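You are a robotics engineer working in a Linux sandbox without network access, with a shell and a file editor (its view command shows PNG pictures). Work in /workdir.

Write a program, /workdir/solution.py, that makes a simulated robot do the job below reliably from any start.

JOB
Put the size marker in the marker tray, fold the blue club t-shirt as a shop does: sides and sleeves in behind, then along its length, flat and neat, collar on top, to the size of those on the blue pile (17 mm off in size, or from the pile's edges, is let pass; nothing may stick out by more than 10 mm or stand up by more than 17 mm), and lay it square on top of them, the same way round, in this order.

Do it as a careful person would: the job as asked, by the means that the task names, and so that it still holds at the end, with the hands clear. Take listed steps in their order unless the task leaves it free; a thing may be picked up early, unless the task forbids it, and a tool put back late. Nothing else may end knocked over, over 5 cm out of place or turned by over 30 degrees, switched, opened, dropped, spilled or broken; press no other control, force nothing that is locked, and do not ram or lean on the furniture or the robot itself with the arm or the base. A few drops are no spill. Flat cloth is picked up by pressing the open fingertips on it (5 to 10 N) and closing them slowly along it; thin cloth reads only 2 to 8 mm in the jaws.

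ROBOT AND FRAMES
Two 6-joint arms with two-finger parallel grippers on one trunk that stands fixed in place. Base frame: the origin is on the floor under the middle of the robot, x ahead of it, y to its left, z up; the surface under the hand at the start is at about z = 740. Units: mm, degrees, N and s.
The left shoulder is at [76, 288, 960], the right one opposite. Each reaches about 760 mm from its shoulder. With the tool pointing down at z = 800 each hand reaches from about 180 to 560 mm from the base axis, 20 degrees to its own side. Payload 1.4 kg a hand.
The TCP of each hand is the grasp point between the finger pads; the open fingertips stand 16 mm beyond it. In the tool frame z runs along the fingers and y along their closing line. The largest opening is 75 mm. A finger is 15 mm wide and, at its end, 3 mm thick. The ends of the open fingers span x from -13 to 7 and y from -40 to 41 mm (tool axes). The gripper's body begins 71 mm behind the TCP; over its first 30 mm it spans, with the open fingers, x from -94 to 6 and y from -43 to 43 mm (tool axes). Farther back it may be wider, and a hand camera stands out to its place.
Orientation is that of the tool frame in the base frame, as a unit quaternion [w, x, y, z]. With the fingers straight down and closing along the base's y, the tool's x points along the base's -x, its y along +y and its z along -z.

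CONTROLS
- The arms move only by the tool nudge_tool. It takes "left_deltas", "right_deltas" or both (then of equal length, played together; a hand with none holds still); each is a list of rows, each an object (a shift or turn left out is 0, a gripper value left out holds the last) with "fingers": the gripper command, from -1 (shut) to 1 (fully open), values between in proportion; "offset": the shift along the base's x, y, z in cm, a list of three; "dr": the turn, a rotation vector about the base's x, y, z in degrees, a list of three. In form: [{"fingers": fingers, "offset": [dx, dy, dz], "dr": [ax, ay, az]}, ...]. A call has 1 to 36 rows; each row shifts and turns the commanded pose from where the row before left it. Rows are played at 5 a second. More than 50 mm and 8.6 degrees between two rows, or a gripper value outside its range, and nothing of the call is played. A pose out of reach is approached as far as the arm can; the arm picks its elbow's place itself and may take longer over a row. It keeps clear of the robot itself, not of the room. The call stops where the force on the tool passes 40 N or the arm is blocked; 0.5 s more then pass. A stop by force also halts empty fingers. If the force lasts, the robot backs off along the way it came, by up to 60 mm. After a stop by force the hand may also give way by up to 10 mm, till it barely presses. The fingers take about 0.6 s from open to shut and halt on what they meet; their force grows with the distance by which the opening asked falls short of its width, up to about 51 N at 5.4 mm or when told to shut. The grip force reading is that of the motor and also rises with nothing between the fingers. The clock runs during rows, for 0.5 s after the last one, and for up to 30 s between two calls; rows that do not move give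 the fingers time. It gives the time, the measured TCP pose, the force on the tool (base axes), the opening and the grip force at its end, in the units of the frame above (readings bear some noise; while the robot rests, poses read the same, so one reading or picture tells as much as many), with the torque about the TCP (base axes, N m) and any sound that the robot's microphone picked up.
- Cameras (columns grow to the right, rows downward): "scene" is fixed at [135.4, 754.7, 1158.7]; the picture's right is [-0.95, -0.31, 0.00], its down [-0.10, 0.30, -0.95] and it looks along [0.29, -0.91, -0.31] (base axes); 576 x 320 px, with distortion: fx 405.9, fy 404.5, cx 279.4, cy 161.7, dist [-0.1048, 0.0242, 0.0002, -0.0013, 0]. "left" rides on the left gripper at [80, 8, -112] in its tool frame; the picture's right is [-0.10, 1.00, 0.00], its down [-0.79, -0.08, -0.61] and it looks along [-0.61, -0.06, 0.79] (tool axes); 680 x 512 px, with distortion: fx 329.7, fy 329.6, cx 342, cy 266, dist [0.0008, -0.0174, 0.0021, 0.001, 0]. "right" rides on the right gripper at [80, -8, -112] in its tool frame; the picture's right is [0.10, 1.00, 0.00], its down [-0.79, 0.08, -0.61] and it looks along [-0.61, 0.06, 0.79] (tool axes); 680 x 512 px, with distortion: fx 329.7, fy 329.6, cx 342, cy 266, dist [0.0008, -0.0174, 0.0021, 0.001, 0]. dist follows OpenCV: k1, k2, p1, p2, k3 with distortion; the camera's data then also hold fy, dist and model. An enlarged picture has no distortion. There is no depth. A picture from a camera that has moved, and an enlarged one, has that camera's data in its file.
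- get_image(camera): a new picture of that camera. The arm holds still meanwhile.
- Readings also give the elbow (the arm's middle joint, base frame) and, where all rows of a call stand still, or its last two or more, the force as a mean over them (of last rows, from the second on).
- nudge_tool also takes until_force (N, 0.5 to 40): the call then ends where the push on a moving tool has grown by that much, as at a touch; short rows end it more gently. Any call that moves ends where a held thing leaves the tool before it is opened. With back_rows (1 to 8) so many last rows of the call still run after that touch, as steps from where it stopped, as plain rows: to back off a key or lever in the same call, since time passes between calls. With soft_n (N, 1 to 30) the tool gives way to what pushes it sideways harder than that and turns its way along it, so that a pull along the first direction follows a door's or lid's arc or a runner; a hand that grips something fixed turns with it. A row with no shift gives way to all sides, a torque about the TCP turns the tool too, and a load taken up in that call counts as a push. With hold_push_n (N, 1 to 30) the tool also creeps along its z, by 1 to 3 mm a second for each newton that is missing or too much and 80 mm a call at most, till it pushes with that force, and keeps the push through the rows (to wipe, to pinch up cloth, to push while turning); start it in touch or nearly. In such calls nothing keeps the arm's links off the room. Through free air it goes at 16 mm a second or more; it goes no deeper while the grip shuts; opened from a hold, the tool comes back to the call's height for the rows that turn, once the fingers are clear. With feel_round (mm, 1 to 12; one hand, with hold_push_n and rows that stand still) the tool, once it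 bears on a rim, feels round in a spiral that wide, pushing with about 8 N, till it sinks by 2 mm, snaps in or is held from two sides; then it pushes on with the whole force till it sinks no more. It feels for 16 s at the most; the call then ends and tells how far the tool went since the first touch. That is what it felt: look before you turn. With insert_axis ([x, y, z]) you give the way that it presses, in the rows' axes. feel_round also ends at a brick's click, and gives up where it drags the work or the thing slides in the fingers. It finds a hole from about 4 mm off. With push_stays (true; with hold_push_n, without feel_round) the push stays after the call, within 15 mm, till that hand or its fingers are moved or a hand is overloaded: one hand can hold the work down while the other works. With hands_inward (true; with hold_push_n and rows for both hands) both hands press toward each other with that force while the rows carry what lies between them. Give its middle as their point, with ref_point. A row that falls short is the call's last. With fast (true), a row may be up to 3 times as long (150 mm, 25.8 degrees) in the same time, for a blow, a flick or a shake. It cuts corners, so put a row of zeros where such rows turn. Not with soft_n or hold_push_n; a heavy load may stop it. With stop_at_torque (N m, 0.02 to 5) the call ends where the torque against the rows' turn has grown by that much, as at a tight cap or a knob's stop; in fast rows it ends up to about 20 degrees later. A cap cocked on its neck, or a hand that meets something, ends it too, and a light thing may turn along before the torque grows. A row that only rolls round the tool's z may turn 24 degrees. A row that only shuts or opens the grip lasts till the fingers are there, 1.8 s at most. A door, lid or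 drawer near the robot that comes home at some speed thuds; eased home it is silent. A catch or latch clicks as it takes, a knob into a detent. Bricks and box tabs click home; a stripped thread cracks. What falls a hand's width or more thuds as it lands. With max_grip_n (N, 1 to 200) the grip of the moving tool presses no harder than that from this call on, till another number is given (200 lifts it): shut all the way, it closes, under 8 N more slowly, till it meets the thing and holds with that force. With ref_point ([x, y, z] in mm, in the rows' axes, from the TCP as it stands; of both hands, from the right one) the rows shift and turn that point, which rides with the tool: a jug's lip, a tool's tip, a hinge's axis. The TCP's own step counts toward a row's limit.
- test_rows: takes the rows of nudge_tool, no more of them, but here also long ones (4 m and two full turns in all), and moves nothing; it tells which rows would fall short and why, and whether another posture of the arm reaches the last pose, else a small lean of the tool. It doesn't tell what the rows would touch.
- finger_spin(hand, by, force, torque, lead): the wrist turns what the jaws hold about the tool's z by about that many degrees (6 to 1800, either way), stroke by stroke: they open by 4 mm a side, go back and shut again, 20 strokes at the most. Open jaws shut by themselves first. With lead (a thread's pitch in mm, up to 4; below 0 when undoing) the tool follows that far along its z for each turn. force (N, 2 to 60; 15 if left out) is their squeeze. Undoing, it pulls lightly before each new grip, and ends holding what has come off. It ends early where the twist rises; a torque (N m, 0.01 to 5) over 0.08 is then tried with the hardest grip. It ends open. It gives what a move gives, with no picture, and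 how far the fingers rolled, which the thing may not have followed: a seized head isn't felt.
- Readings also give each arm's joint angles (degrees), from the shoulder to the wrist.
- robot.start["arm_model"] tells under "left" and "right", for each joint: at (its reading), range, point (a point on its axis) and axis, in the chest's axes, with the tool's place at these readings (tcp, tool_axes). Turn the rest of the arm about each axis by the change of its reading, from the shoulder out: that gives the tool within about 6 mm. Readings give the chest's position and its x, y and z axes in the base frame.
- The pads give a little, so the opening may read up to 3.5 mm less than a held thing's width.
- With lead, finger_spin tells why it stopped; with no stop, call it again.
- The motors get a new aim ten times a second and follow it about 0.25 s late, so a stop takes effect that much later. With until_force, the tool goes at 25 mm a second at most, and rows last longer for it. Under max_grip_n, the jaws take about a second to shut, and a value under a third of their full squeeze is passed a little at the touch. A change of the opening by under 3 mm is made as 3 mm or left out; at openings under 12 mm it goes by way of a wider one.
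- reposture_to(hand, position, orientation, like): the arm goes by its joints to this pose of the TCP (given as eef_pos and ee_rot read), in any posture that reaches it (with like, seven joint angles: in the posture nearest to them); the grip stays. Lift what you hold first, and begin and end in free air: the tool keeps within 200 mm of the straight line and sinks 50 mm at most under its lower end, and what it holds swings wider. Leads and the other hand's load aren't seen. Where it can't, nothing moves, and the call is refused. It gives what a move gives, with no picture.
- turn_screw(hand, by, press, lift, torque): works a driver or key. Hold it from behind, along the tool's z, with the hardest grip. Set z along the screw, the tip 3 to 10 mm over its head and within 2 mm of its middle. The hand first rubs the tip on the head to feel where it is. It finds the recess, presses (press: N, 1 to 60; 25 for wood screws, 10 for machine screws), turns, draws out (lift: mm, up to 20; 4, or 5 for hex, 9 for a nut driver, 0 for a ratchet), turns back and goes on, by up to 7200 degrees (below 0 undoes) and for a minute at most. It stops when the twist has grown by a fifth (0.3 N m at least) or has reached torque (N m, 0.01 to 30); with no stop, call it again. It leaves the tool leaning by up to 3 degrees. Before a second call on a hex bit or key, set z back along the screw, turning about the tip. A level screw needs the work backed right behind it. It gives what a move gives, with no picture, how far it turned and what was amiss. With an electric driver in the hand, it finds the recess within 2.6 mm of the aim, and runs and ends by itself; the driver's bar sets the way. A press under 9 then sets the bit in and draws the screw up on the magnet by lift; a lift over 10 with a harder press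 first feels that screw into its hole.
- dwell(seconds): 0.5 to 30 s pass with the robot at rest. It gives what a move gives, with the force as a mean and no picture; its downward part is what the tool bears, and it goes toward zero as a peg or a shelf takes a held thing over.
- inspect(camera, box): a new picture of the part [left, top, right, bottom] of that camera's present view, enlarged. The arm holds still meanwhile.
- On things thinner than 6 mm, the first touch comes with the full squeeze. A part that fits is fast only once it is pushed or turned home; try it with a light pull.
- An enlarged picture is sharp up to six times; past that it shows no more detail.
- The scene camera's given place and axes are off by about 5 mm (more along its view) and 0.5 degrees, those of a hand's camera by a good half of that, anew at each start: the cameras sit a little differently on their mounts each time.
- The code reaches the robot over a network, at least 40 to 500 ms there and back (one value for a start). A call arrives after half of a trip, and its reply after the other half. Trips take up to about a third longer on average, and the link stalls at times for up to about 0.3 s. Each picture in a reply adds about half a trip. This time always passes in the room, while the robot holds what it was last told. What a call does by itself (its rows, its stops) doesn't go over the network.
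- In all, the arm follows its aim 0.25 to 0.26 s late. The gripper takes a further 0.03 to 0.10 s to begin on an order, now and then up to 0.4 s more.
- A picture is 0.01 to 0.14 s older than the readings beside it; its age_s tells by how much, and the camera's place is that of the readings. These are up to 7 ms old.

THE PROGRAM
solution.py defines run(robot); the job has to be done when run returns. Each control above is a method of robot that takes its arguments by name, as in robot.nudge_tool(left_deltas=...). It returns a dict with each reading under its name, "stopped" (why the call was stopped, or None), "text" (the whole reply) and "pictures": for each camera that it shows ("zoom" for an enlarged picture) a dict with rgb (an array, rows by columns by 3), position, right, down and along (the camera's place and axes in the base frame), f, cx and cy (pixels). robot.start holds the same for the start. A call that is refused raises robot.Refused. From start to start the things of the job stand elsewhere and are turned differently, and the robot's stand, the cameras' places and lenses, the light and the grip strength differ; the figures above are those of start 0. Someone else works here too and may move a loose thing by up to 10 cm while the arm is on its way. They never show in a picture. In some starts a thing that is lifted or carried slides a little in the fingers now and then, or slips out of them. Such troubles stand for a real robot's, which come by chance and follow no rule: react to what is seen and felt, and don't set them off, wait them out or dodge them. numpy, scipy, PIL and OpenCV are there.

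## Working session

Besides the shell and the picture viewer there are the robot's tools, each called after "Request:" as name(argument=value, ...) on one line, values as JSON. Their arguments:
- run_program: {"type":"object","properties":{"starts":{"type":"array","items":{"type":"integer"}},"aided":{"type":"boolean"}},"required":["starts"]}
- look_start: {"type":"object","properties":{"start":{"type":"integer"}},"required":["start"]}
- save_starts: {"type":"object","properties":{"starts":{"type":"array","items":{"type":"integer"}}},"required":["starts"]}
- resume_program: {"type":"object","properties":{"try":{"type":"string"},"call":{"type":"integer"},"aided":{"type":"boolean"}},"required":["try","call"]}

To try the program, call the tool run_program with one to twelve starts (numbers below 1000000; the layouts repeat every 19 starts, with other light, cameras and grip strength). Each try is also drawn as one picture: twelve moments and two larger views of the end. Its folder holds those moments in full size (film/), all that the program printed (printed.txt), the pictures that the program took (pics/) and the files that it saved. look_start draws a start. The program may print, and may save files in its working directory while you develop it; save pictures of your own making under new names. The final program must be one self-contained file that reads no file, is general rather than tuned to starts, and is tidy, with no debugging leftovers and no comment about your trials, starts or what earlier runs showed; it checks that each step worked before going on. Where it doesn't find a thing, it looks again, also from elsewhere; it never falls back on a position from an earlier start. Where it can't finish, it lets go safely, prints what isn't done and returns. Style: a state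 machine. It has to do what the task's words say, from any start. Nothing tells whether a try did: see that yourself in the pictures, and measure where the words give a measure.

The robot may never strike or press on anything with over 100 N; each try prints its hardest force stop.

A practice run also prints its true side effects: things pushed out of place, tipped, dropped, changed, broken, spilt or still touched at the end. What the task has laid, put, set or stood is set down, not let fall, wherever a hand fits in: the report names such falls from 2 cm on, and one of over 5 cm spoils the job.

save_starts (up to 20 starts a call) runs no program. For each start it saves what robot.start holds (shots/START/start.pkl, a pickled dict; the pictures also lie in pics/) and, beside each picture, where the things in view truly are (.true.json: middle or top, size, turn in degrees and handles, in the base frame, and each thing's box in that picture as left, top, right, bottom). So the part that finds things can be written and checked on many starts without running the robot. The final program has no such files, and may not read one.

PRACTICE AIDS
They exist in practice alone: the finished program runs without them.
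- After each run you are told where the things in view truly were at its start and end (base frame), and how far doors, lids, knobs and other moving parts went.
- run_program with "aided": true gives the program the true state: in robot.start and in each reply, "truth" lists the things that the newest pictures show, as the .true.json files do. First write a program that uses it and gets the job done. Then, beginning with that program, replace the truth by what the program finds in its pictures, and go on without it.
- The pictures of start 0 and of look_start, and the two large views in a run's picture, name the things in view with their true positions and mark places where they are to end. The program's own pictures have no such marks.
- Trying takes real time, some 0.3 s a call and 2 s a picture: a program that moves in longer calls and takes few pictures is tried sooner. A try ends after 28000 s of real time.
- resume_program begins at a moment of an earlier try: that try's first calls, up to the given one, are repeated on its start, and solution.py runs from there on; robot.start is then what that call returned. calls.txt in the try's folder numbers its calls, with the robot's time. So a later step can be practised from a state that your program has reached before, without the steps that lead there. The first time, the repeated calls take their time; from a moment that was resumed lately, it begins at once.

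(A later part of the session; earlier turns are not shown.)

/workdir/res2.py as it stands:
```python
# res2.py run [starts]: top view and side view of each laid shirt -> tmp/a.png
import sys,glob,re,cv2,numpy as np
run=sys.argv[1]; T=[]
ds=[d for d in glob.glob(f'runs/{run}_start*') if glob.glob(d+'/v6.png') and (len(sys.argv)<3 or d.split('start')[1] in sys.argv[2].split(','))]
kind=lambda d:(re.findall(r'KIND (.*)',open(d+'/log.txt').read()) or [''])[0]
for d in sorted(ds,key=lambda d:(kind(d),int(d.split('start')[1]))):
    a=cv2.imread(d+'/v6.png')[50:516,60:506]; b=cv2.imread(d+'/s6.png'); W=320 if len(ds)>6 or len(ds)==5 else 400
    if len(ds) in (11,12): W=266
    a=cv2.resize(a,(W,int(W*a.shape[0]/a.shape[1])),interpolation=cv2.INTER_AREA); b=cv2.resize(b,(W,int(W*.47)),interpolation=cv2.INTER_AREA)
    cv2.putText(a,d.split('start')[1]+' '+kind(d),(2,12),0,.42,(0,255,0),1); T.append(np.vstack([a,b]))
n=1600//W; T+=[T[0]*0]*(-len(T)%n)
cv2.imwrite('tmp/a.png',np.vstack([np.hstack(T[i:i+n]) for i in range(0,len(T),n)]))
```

Request:
run_program(starts=[188,190,191,192,193,194,195,197,198,199,182,187], aided=true)

```text
start 188: the program ran to its end; ended at 375 s after 165 calls; force stops 0; side effects: none; picture: runs/073_start188/film.png
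truly, at the start (base frame, mm): size marker middle [289.0, -290.0, 812.0], turned -82.0 degrees; tray top [555.0, -325.0, 744.0], turned -90.0 degrees; blue club t-shirt middle [470.0, 109.0, 742.0], its own corners (two of the hem, then the upper outer ends) [[211.0, 228.0, 742.0], [274.0, -98.0, 742.0], [631.0, -117.0, 743.0], [534.0, 378.0, 743.0]], the middle of its top edge [669.0, 148.0, 742.0], 100% lying open; folded club t-shirt middle [334.0, -285.0, 792.0], turned -82.0 degrees; folded club t-shirt middle [340.0, -274.0, 771.0], turned -81.0 degrees; folded club t-shirt middle [336.0, -282.0, 750.0], turned -84.0 degrees; marker tray middle [555.0, -325.0, 748.0], turned -90.0 degrees
truly, at the end (base frame, mm): size marker middle [559.0, -327.0, 754.0], turned 0.0 degrees; tray top [555.0, -325.0, 744.0], turned -90.0 degrees; blue club t-shirt middle [316.0, -288.0, 814.0], its own corners (two of the hem, then the upper outer ends) [[408.0, -241.0, 816.0], [402.0, -303.0, 815.0], [367.0, -249.0, 823.0], [377.0, -270.0, 807.0]], the middle of its top edge [432.0, -285.0, 804.0], 30% lying open; folded club t-shirt middle [334.0, -285.0, 792.0], turned -82.0 degrees; folded club t-shirt middle [340.0, -274.0, 771.0], turned -81.0 degrees; folded club t-shirt middle [336.0, -282.0, 750.0], turned -84.0 degrees; marker tray middle [555.0, -325.0, 748.0], turned -90.0 degrees

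start 190: the program ran to its end; ended at 362 s after 171 calls; force stops 0; side effects: none; picture: runs/073_start190/film.png
truly, at the start (base frame, mm): size marker middle [284.0, -279.0, 812.0], turned -88.0 degrees; tray top [555.0, -275.0, 744.0], turned -90.0 degrees; blue club t-shirt middle [505.0, 131.0, 742.0], its own corners (two of the hem, then the upper outer ends) [[273.0, 297.0, 742.0], [274.0, -36.0, 742.0], [621.0, -121.0, 743.0], [619.0, 384.0, 743.0]], the middle of its top edge [708.0, 132.0, 742.0], 100% lying open; folded club t-shirt middle [330.0, -278.0, 792.0], turned -88.0 degrees; folded club t-shirt middle [337.0, -271.0, 771.0], turned -87.0 degrees; folded club t-shirt middle [331.0, -279.0, 750.0], turned -90.0 degrees; marker tray middle [555.0, -275.0, 748.0], turned -90.0 degrees
truly, at the end (base frame, mm): size marker middle [558.0, -279.0, 754.0], turned 1.0 degrees; tray top [555.0, -275.0, 744.0], turned -90.0 degrees; blue club t-shirt middle [313.0, -284.0, 816.0], its own corners (two of the hem, then the upper outer ends) [[408.0, -242.0, 817.0], [392.0, -286.0, 819.0], [355.0, -235.0, 818.0], [371.0, -273.0, 807.0]], the middle of its top edge [428.0, -283.0, 804.0], 29% lying open; folded club t-shirt middle [325.0, -288.0, 792.0], turned -87.0 degrees; folded club t-shirt middle [332.0, -281.0, 771.0], turned -86.0 degrees; folded club t-shirt middle [327.0, -281.0, 750.0], turned -88.0 degrees; marker tray middle [555.0, -275.0, 748.0], turned -90.0 degrees

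start 191: the program ran to its end; ended at 364 s after 174 calls; force stops 0; side effects: none; picture: runs/073_start191/film.png
truly, at the start (base frame, mm): size marker middle [302.0, -280.0, 812.0], turned -77.0 degrees; tray top [555.0, -275.0, 744.0], turned -90.0 degrees; blue club t-shirt middle [430.0, 162.0, 742.0], its own corners (two of the hem, then the upper outer ends) [[184.0, 307.0, 742.0], [215.0, -25.0, 742.0], [568.0, -78.0, 743.0], [521.0, 424.0, 743.0]], the middle of its top edge [632.0, 181.0, 742.0], 100% lying open; folded club t-shirt middle [347.0, -270.0, 792.0], turned -76.0 degrees; folded club t-shirt middle [352.0, -261.0, 771.0], turned -75.0 degrees; folded club t-shirt middle [348.0, -266.0, 750.0], turned -78.0 degrees; marker tray middle [555.0, -275.0, 748.0], turned -90.0 degrees
truly, at the end (base frame, mm): size marker middle [556.0, -277.0, 754.0], turned 1.0 degrees; tray top [555.0, -275.0, 744.0], turned -90.0 degrees; blue club t-shirt middle [340.0, -279.0, 816.0], its own corners (two of the hem, then the upper outer ends) [[421.0, -224.0, 812.0], [407.0, -261.0, 815.0], [378.0, -218.0, 819.0], [393.0, -254.0, 809.0]], the middle of its top edge [458.0, -252.0, 804.0], 29% lying open; folded club t-shirt middle [350.0, -277.0, 792.0], turned -75.0 degrees; folded club t-shirt middle [355.0, -270.0, 771.0], turned -74.0 degrees; folded club t-shirt middle [350.0, -269.0, 750.0], turned -76.0 degrees; marker tray middle [555.0, -275.0, 748.0], turned -90.0 degrees

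start 192: the program ran to its end; ended at 384 s after 171 calls; force stops 0; side effects: none; picture: runs/073_start192/film.png
truly, at the start (base frame, mm): size marker middle [253.0, -257.0, 812.0], turned -92.0 degrees; tray top [505.0, -275.0, 744.0], turned -90.0 degrees; blue club t-shirt middle [412.0, 132.0, 742.0], its own corners (two of the hem, then the upper outer ends) [[180.0, 298.0, 742.0], [181.0, -35.0, 742.0], [528.0, -120.0, 743.0], [526.0, 385.0, 743.0]], the middle of its top edge [615.0, 133.0, 742.0], 100% lying open; folded club t-shirt middle [299.0, -260.0, 792.0], turned -92.0 degrees; folded club t-shirt middle [304.0, -256.0, 771.0], turned -91.0 degrees; folded club t-shirt middle [298.0, -264.0, 750.0], turned -94.0 degrees; marker tray middle [505.0, -275.0, 748.0], turned -90.0 degrees
truly, at the end (base frame, mm): size marker middle [508.0, -278.0, 754.0], turned -178.0 degrees; tray top [505.0, -275.0, 744.0], turned -90.0 degrees; blue club t-shirt middle [294.0, -267.0, 815.0], its own corners (two of the hem, then the upper outer ends) [[380.0, -236.0, 813.0], [385.0, -319.0, 811.0], [336.0, -200.0, 827.0], [368.0, -254.0, 809.0]], the middle of its top edge [410.0, -294.0, 804.0], 28% lying open; folded club t-shirt middle [305.0, -267.0, 792.0], turned -92.0 degrees; folded club t-shirt middle [309.0, -267.0, 771.0], turned -91.0 degrees; folded club t-shirt middle [303.0, -268.0, 750.0], turned -93.0 degrees; marker tray middle [505.0, -275.0, 748.0], turned -90.0 degrees

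start 193: the program ran to its end; ended at 388 s after 159 calls; force stops 0; side effects: none; picture: runs/073_start193/film.png
truly, at the start (base frame, mm): size marker middle [292.0, -254.0, 812.0], turned -92.0 degrees; tray top [555.0, -325.0, 744.0], turned -90.0 degrees; blue club t-shirt middle [484.0, 123.0, 742.0], its own corners (two of the hem, then the upper outer ends) [[275.0, 317.0, 742.0], [234.0, -13.0, 742.0], [566.0, -142.0, 743.0], [629.0, 359.0, 743.0]], the middle of its top edge [685.0, 98.0, 742.0], 100% lying open; folded club t-shirt middle [337.0, -256.0, 792.0], turned -92.0 degrees; folded club t-shirt middle [343.0, -252.0, 771.0], turned -90.0 degrees; folded club t-shirt middle [337.0, -260.0, 750.0], turned -93.0 degrees; marker tray middle [555.0, -325.0, 748.0], turned -90.0 degrees
truly, at the end (base frame, mm): size marker middle [557.0, -328.0, 754.0], turned -178.0 degrees; tray top [555.0, -325.0, 744.0], turned -90.0 degrees; blue club t-shirt middle [326.0, -249.0, 815.0], its own corners (two of the hem, then the upper outer ends) [[418.0, -201.0, 811.0], [419.0, -298.0, 807.0], [365.0, -187.0, 825.0], [391.0, -229.0, 808.0]], the middle of its top edge [441.0, -270.0, 804.0], 29% lying open; folded club t-shirt middle [338.0, -256.0, 792.0], turned -92.0 degrees; folded club t-shirt middle [344.0, -252.0, 771.0], turned -90.0 degrees; folded club t-shirt middle [337.0, -260.0, 750.0], turned -93.0 degrees; marker tray middle [555.0, -325.0, 748.0], turned -90.0 degrees

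start 194: the program ran to its end; ended at 368 s after 174 calls; force stops 0; side effects: none; picture: runs/073_start194/film.png
truly, at the start (base frame, mm): size marker middle [328.0, -300.0, 812.0], turned -87.0 degrees; tray top [605.0, -375.0, 744.0], turned -90.0 degrees; blue club t-shirt middle [513.0, 96.0, 742.0], its own corners (two of the hem, then the upper outer ends) [[259.0, 225.0, 742.0], [309.0, -104.0, 742.0], [665.0, -136.0, 743.0], [588.0, 363.0, 743.0]], the middle of its top edge [714.0, 126.0, 742.0], 100% lying open; folded club t-shirt middle [373.0, -299.0, 792.0], turned -87.0 degrees; folded club t-shirt middle [381.0, -291.0, 771.0], turned -86.0 degrees; folded club t-shirt middle [376.0, -300.0, 750.0], turned -89.0 degrees; marker tray middle [605.0, -375.0, 748.0], turned -90.0 degrees
truly, at the end (base frame, mm): size marker middle [608.0, -375.0, 754.0], turned 0.0 degrees; tray top [605.0, -375.0, 744.0], turned -90.0 degrees; blue club t-shirt middle [355.0, -290.0, 817.0], its own corners (two of the hem, then the upper outer ends) [[455.0, -252.0, 809.0], [444.0, -299.0, 824.0], [394.0, -233.0, 822.0], [412.0, -281.0, 807.0]], the middle of its top edge [461.0, -287.0, 805.0], 27% lying open; folded club t-shirt middle [374.0, -302.0, 792.0], turned -89.0 degrees; folded club t-shirt middle [381.0, -291.0, 771.0], turned -86.0 degrees; folded club t-shirt middle [376.0, -300.0, 750.0], turned -89.0 degrees

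start 195: the program ran to its end; ended at 384 s after 178 calls; force stops 0; side effects: none; picture: runs/073_start195/film.png
truly, at the start (base frame, mm): size marker middle [255.0, -299.0, 812.0], turned -87.0 degrees; tray top [505.0, -275.0, 744.0], turned -90.0 degrees; blue club t-shirt middle [429.0, 168.0, 742.0], its own corners (two of the hem, then the upper outer ends) [[202.0, 340.0, 742.0], [194.0, 7.0, 742.0], [538.0, -87.0, 743.0], [550.0, 417.0, 743.0]], the middle of its top edge [632.0, 163.0, 742.0], 100% lying open; folded club t-shirt middle [300.0, -297.0, 792.0], turned -87.0 degrees; folded club t-shirt middle [307.0, -289.0, 771.0], turned -86.0 degrees; folded club t-shirt middle [302.0, -297.0, 750.0], turned -88.0 degrees; marker tray middle [505.0, -275.0, 748.0], turned -90.0 degrees
truly, at the end (base frame, mm): size marker middle [505.0, -278.0, 754.0], turned -1.0 degrees; tray top [505.0, -275.0, 744.0], turned -90.0 degrees; blue club t-shirt middle [301.0, -305.0, 815.0], its own corners (two of the hem, then the upper outer ends) [[393.0, -235.0, 808.0], [390.0, -360.0, 807.0], [340.0, -232.0, 826.0], [369.0, -297.0, 809.0]], the middle of its top edge [421.0, -312.0, 804.0], 29% lying open; folded club t-shirt middle [320.0, -307.0, 792.0], turned -86.0 degrees; folded club t-shirt middle [327.0, -299.0, 771.0], turned -84.0 degrees; folded club t-shirt middle [321.0, -300.0, 750.0], turned -86.0 degrees; marker tray middle [505.0, -275.0, 748.0], turned -90.0 degrees

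start 197: the program ran to its end; ended at 315 s after 158 calls; force stops 0; side effects: none; picture: runs/073_start197/film.png
truly, at the start (base frame, mm): size marker middle [295.0, -206.0, 812.0], turned -95.0 degrees; tray top [555.0, -325.0, 744.0], turned -90.0 degrees; blue club t-shirt middle [477.0, 132.0, 742.0], its own corners (two of the hem, then the upper outer ends) [[234.0, 281.0, 742.0], [259.0, -51.0, 742.0], [610.0, -111.0, 743.0], [573.0, 393.0, 743.0]], the middle of its top edge [679.0, 148.0, 742.0], 100% lying open; folded club t-shirt middle [340.0, -211.0, 792.0], turned -95.0 degrees; folded club t-shirt middle [346.0, -209.0, 771.0], turned -94.0 degrees; folded club t-shirt middle [340.0, -217.0, 750.0], turned -96.0 degrees; marker tray middle [555.0, -325.0, 748.0], turned -90.0 degrees
truly, at the end (base frame, mm): size marker middle [560.0, -325.0, 754.0], turned -179.0 degrees; tray top [555.0, -325.0, 744.0], turned -90.0 degrees; blue club t-shirt middle [328.0, -204.0, 816.0], its own corners (two of the hem, then the upper outer ends) [[422.0, -171.0, 815.0], [409.0, -255.0, 812.0], [377.0, -147.0, 823.0], [390.0, -194.0, 808.0]], the middle of its top edge [445.0, -225.0, 804.0], 29% lying open; folded club t-shirt middle [341.0, -211.0, 792.0], turned -95.0 degrees; folded club t-shirt middle [347.0, -209.0, 771.0], turned -94.0 degrees; folded club t-shirt middle [340.0, -217.0, 750.0], turned -96.0 degrees; marker tray middle [555.0, -325.0, 748.0], turned -90.0 degrees

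start 198: the program ran to its end; ended at 483 s after 191 calls; force stops 0; side effects: none; picture: runs/073_start198/film.png
truly, at the start (base frame, mm): size marker middle [279.0, -558.0, 812.0], turned -90.0 degrees; tray top [555.0, -525.0, 744.0], turned -90.0 degrees; blue club t-shirt middle [437.0, -112.0, 742.0], its own corners (two of the hem, then the upper outer ends) [[184.0, 19.0, 742.0], [232.0, -310.0, 742.0], [587.0, -345.0, 743.0], [514.0, 154.0, 743.0]], the middle of its top edge [638.0, -83.0, 742.0], 100% lying open; folded club t-shirt middle [324.0, -560.0, 792.0], turned -90.0 degrees; folded club t-shirt middle [332.0, -554.0, 771.0], turned -89.0 degrees; folded club t-shirt middle [324.0, -562.0, 750.0], turned -92.0 degrees; marker tray middle [555.0, -525.0, 748.0], turned -90.0 degrees
truly, at the end (base frame, mm): size marker middle [554.0, -529.0, 754.0], turned -1.0 degrees; tray top [555.0, -525.0, 744.0], turned -90.0 degrees; blue club t-shirt middle [298.0, -545.0, 816.0], its own corners (two of the hem, then the upper outer ends) [[387.0, -486.0, 809.0], [382.0, -558.0, 809.0], [331.0, -484.0, 820.0], [358.0, -525.0, 807.0]], the middle of its top edge [422.0, -552.0, 805.0], 27% lying open; folded club t-shirt middle [311.0, -547.0, 792.0], turned -87.0 degrees; folded club t-shirt middle [319.0, -545.0, 771.0], turned -87.0 degrees; folded club t-shirt middle [314.0, -544.0, 750.0], turned -88.0 degrees

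start 199: the program ran to its end; ended at 343 s after 159 calls; force stops 0; side effects: none; picture: runs/073_start199/film.png
truly, at the start (base frame, mm): size marker middle [297.0, -262.0, 812.0], turned -86.0 degrees; tray top [555.0, -325.0, 744.0], turned -90.0 degrees; blue club t-shirt middle [500.0, 104.0, 742.0], its own corners (two of the hem, then the upper outer ends) [[292.0, 299.0, 742.0], [249.0, -31.0, 742.0], [581.0, -161.0, 743.0], [647.0, 339.0, 743.0]], the middle of its top edge [701.0, 78.0, 742.0], 100% lying open; folded club t-shirt middle [342.0, -259.0, 792.0], turned -85.0 degrees; folded club t-shirt middle [349.0, -250.0, 771.0], turned -84.0 degrees; folded club t-shirt middle [344.0, -258.0, 750.0], turned -87.0 degrees; marker tray middle [555.0, -325.0, 748.0], turned -90.0 degrees
truly, at the end (base frame, mm): size marker middle [561.0, -325.0, 754.0], turned 0.0 degrees; tray top [555.0, -325.0, 744.0], turned -90.0 degrees; blue club t-shirt middle [335.0, -260.0, 815.0], its own corners (two of the hem, then the upper outer ends) [[427.0, -214.0, 807.0], [431.0, -306.0, 807.0], [372.0, -204.0, 815.0], [401.0, -249.0, 808.0]], the middle of its top edge [453.0, -270.0, 804.0], 28% lying open; folded club t-shirt middle [344.0, -259.0, 792.0], turned -85.0 degrees; folded club t-shirt middle [350.0, -250.0, 771.0], turned -84.0 degrees; folded club t-shirt middle [346.0, -259.0, 750.0], turned -87.0 degrees; marker tray middle [555.0, -325.0, 748.0], turned -90.0 degrees

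start 182: the program ran to its end; ended at 369 s after 171 calls; force stops 0; side effects: none; picture: runs/073_start182/film.png
truly, at the start (base frame, mm): size marker middle [300.0, -309.0, 812.0], turned -80.0 degrees; tray top [555.0, -325.0, 744.0], turned -90.0 degrees; blue club t-shirt middle [479.0, 115.0, 742.0], its own corners (two of the hem, then the upper outer ends) [[204.0, 192.0, 742.0], [319.0, -121.0, 742.0], [673.0, -83.0, 743.0], [500.0, 391.0, 743.0]], the middle of its top edge [669.0, 185.0, 742.0], 100% lying open; folded club t-shirt middle [345.0, -302.0, 792.0], turned -80.0 degrees; folded club t-shirt middle [351.0, -291.0, 771.0], turned -79.0 degrees; folded club t-shirt middle [347.0, -298.0, 750.0], turned -82.0 degrees; marker tray middle [555.0, -325.0, 748.0], turned -90.0 degrees
truly, at the end (base frame, mm): size marker middle [556.0, -325.0, 754.0], turned 0.0 degrees; tray top [555.0, -325.0, 744.0], turned -90.0 degrees; blue club t-shirt middle [329.0, -285.0, 817.0], its own corners (two of the hem, then the upper outer ends) [[415.0, -249.0, 812.0], [426.0, -309.0, 816.0], [364.0, -221.0, 822.0], [394.0, -270.0, 809.0]], the middle of its top edge [444.0, -290.0, 804.0], 27% lying open; folded club t-shirt middle [343.0, -285.0, 792.0], turned -82.0 degrees; folded club t-shirt middle [351.0, -286.0, 771.0], turned -79.0 degrees; folded club t-shirt middle [346.0, -293.0, 750.0], turned -82.0 degrees; marker tray middle [555.0, -325.0, 748.0], turned -90.0 degrees

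start 187: the program ran to its end; ended at 332 s after 170 calls; force stops 0; side effects: none; picture: runs/073_start187/film.png
truly, at the start (base frame, mm): size marker middle [274.0, -232.0, 812.0], turned -90.0 degrees; tray top [555.0, -275.0, 744.0], turned -90.0 degrees; blue club t-shirt middle [478.0, 165.0, 742.0], its own corners (two of the hem, then the upper outer ends) [[245.0, 329.0, 742.0], [248.0, -4.0, 742.0], [595.0, -86.0, 743.0], [590.0, 418.0, 743.0]], the middle of its top edge [681.0, 167.0, 742.0], 100% lying open; folded club t-shirt middle [319.0, -234.0, 792.0], turned -90.0 degrees; folded club t-shirt middle [327.0, -228.0, 771.0], turned -89.0 degrees; folded club t-shirt middle [319.0, -237.0, 750.0], turned -92.0 degrees; marker tray middle [555.0, -275.0, 748.0], turned -90.0 degrees
truly, at the end (base frame, mm): size marker middle [558.0, -275.0, 754.0], turned -180.0 degrees; tray top [555.0, -275.0, 744.0], turned -90.0 degrees; blue club t-shirt middle [311.0, -210.0, 816.0], its own corners (two of the hem, then the upper outer ends) [[393.0, -187.0, 814.0], [402.0, -239.0, 821.0], [361.0, -154.0, 826.0], [377.0, -205.0, 809.0]], the middle of its top edge [424.0, -227.0, 804.0], 28% lying open; folded club t-shirt middle [318.0, -216.0, 792.0], turned -92.0 degrees; folded club t-shirt middle [327.0, -225.0, 771.0], turned -89.0 degrees; folded club t-shirt middle [320.0, -233.0, 750.0], turned -92.0 degrees; marker tray middle [555.0, -275.0, 748.0], turned -90.0 degrees
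```

```bash
cd /workdir; for d in runs/073_start*; do echo ${d#*start} $(grep -h -E 'TIPS (laid|last)' $d/log.txt | sed 's/.*neck//; s/mid.*corners//' | tr '\n' '|') $(grep -h -E 'BULGE|PRINT|CRASH' $d/log.txt | tr '\n' ' '| cut -c1-150); grep -A2 -E '(withdraw|wipe_fold|push)\]' $d/log.txt | grep '!' ; done;  python3 res2.py 073
```

```text
182 [102, -21] top 840.0 [96, -98, 103, 76, -105, 90, -120, -69]| [99, -19] top 840.0 [96, -96, 98, 78, -110, 87, -121, -72]| BULGE [-98. 92.7] PRINT Done.
187 [106, -7] top 835.0 [101, 93, -106, 92, -112, -76, 105, -85]| [106, -7] top 835.0 [101, 93, -106, 90, -111, -77, 105, -85]| BULGE [ 73.6 101.6] PRINT Done.
188 [98, -15] top 834.0 [73, -115, 90, 95, -110, 97, -124, -81]| [97, -14] top 834.0 [85, -100, 86, 96, -113, 94, -125, -83]| BULGE [ 36.8 -106.2] BULGE [ 34.2 -103.8] PRINT Done.
190 [103, -1] top 836.0 [94, -94, 101, 90, -112, 88, -113, -85]| [103, 0] top 836.0 [94, -93, 101, 90, -113, 87, -113, -86]| BULGE [ 37.8 101.4] PRINT Done.
191 [110, -2] top 838.0 [101, -93, 106, 88, -109, 87, -109, -88]| [111, -4] top 838.0 [101, -94, 105, 86, -110, 84, -109, -92]| BULGE [63.7 96.6] PRINT Done.
192 [104, -23] top 837.0 [102, 77, -112, 88, -113, -81, 97, -99]| [106, -23] top 837.0 [101, 77, -112, 85, -111, -84, 99, -100]| BULGE [ 31.2 -99.2] PRINT Done.
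193 [103, -11] top 838.0 [93, 97, -111, 91, -119, -71, 98, -90]| [103, -10] top 838.0 [92, 97, -112, 87, -117, -74, 100, -90]| BULGE [53.2 99.1] PRINT Done.
194 [86, 13] top 836.0 [94, -71, 81, 101, -122, 86, -116, -79]| [87, 13] top 835.0 [95, -71, 79, 101, -124, 83, -114, -82]| BULGE [ -5. 107.3] BULGE [-6.9 99.6] PRINT Done.
195 [97, -13] top 837.0 [94, -87, 85, 95, -120, 85, -118, -82]| [100, -12] top 837.0 [98, -86, 85, 95, -120, 82, -114, -85]| BULGE [54.7 99.8] PRINT Done.
197 [105, -6] top 836.0 [96, 93, -117, 89, -112, -86, 103, -83]| [105, -5] top 836.0 [95, 94, -117, 88, -111, -86, 104, -82]| BULGE [ 41.5 102.8] PRINT Done.
198 [107, -8] top 839.0 [98, 88, -117, 76, -113, -83, 108, -78]| [111, -11] top 839.0 [110, -81, 100, 85, -115, 72, -111, -86]| BULGE [42.1 93.7] PRINT Done.
     ! right hand out of reach, approached as far as the arm can: row 9 (row 9: joint 6 at its end (1 is at the shoulder); short by 8.0 mm and 1.0 degrees)
199 [106, -19] top 837.0 [100, -93, 95, 90, -106, 88, -114, -80]| [108, -20] top 837.0 [102, -95, 96, 88, -105, 85, -112, -83]| BULGE [ 57.4 -96.5] PRINT Done.
```

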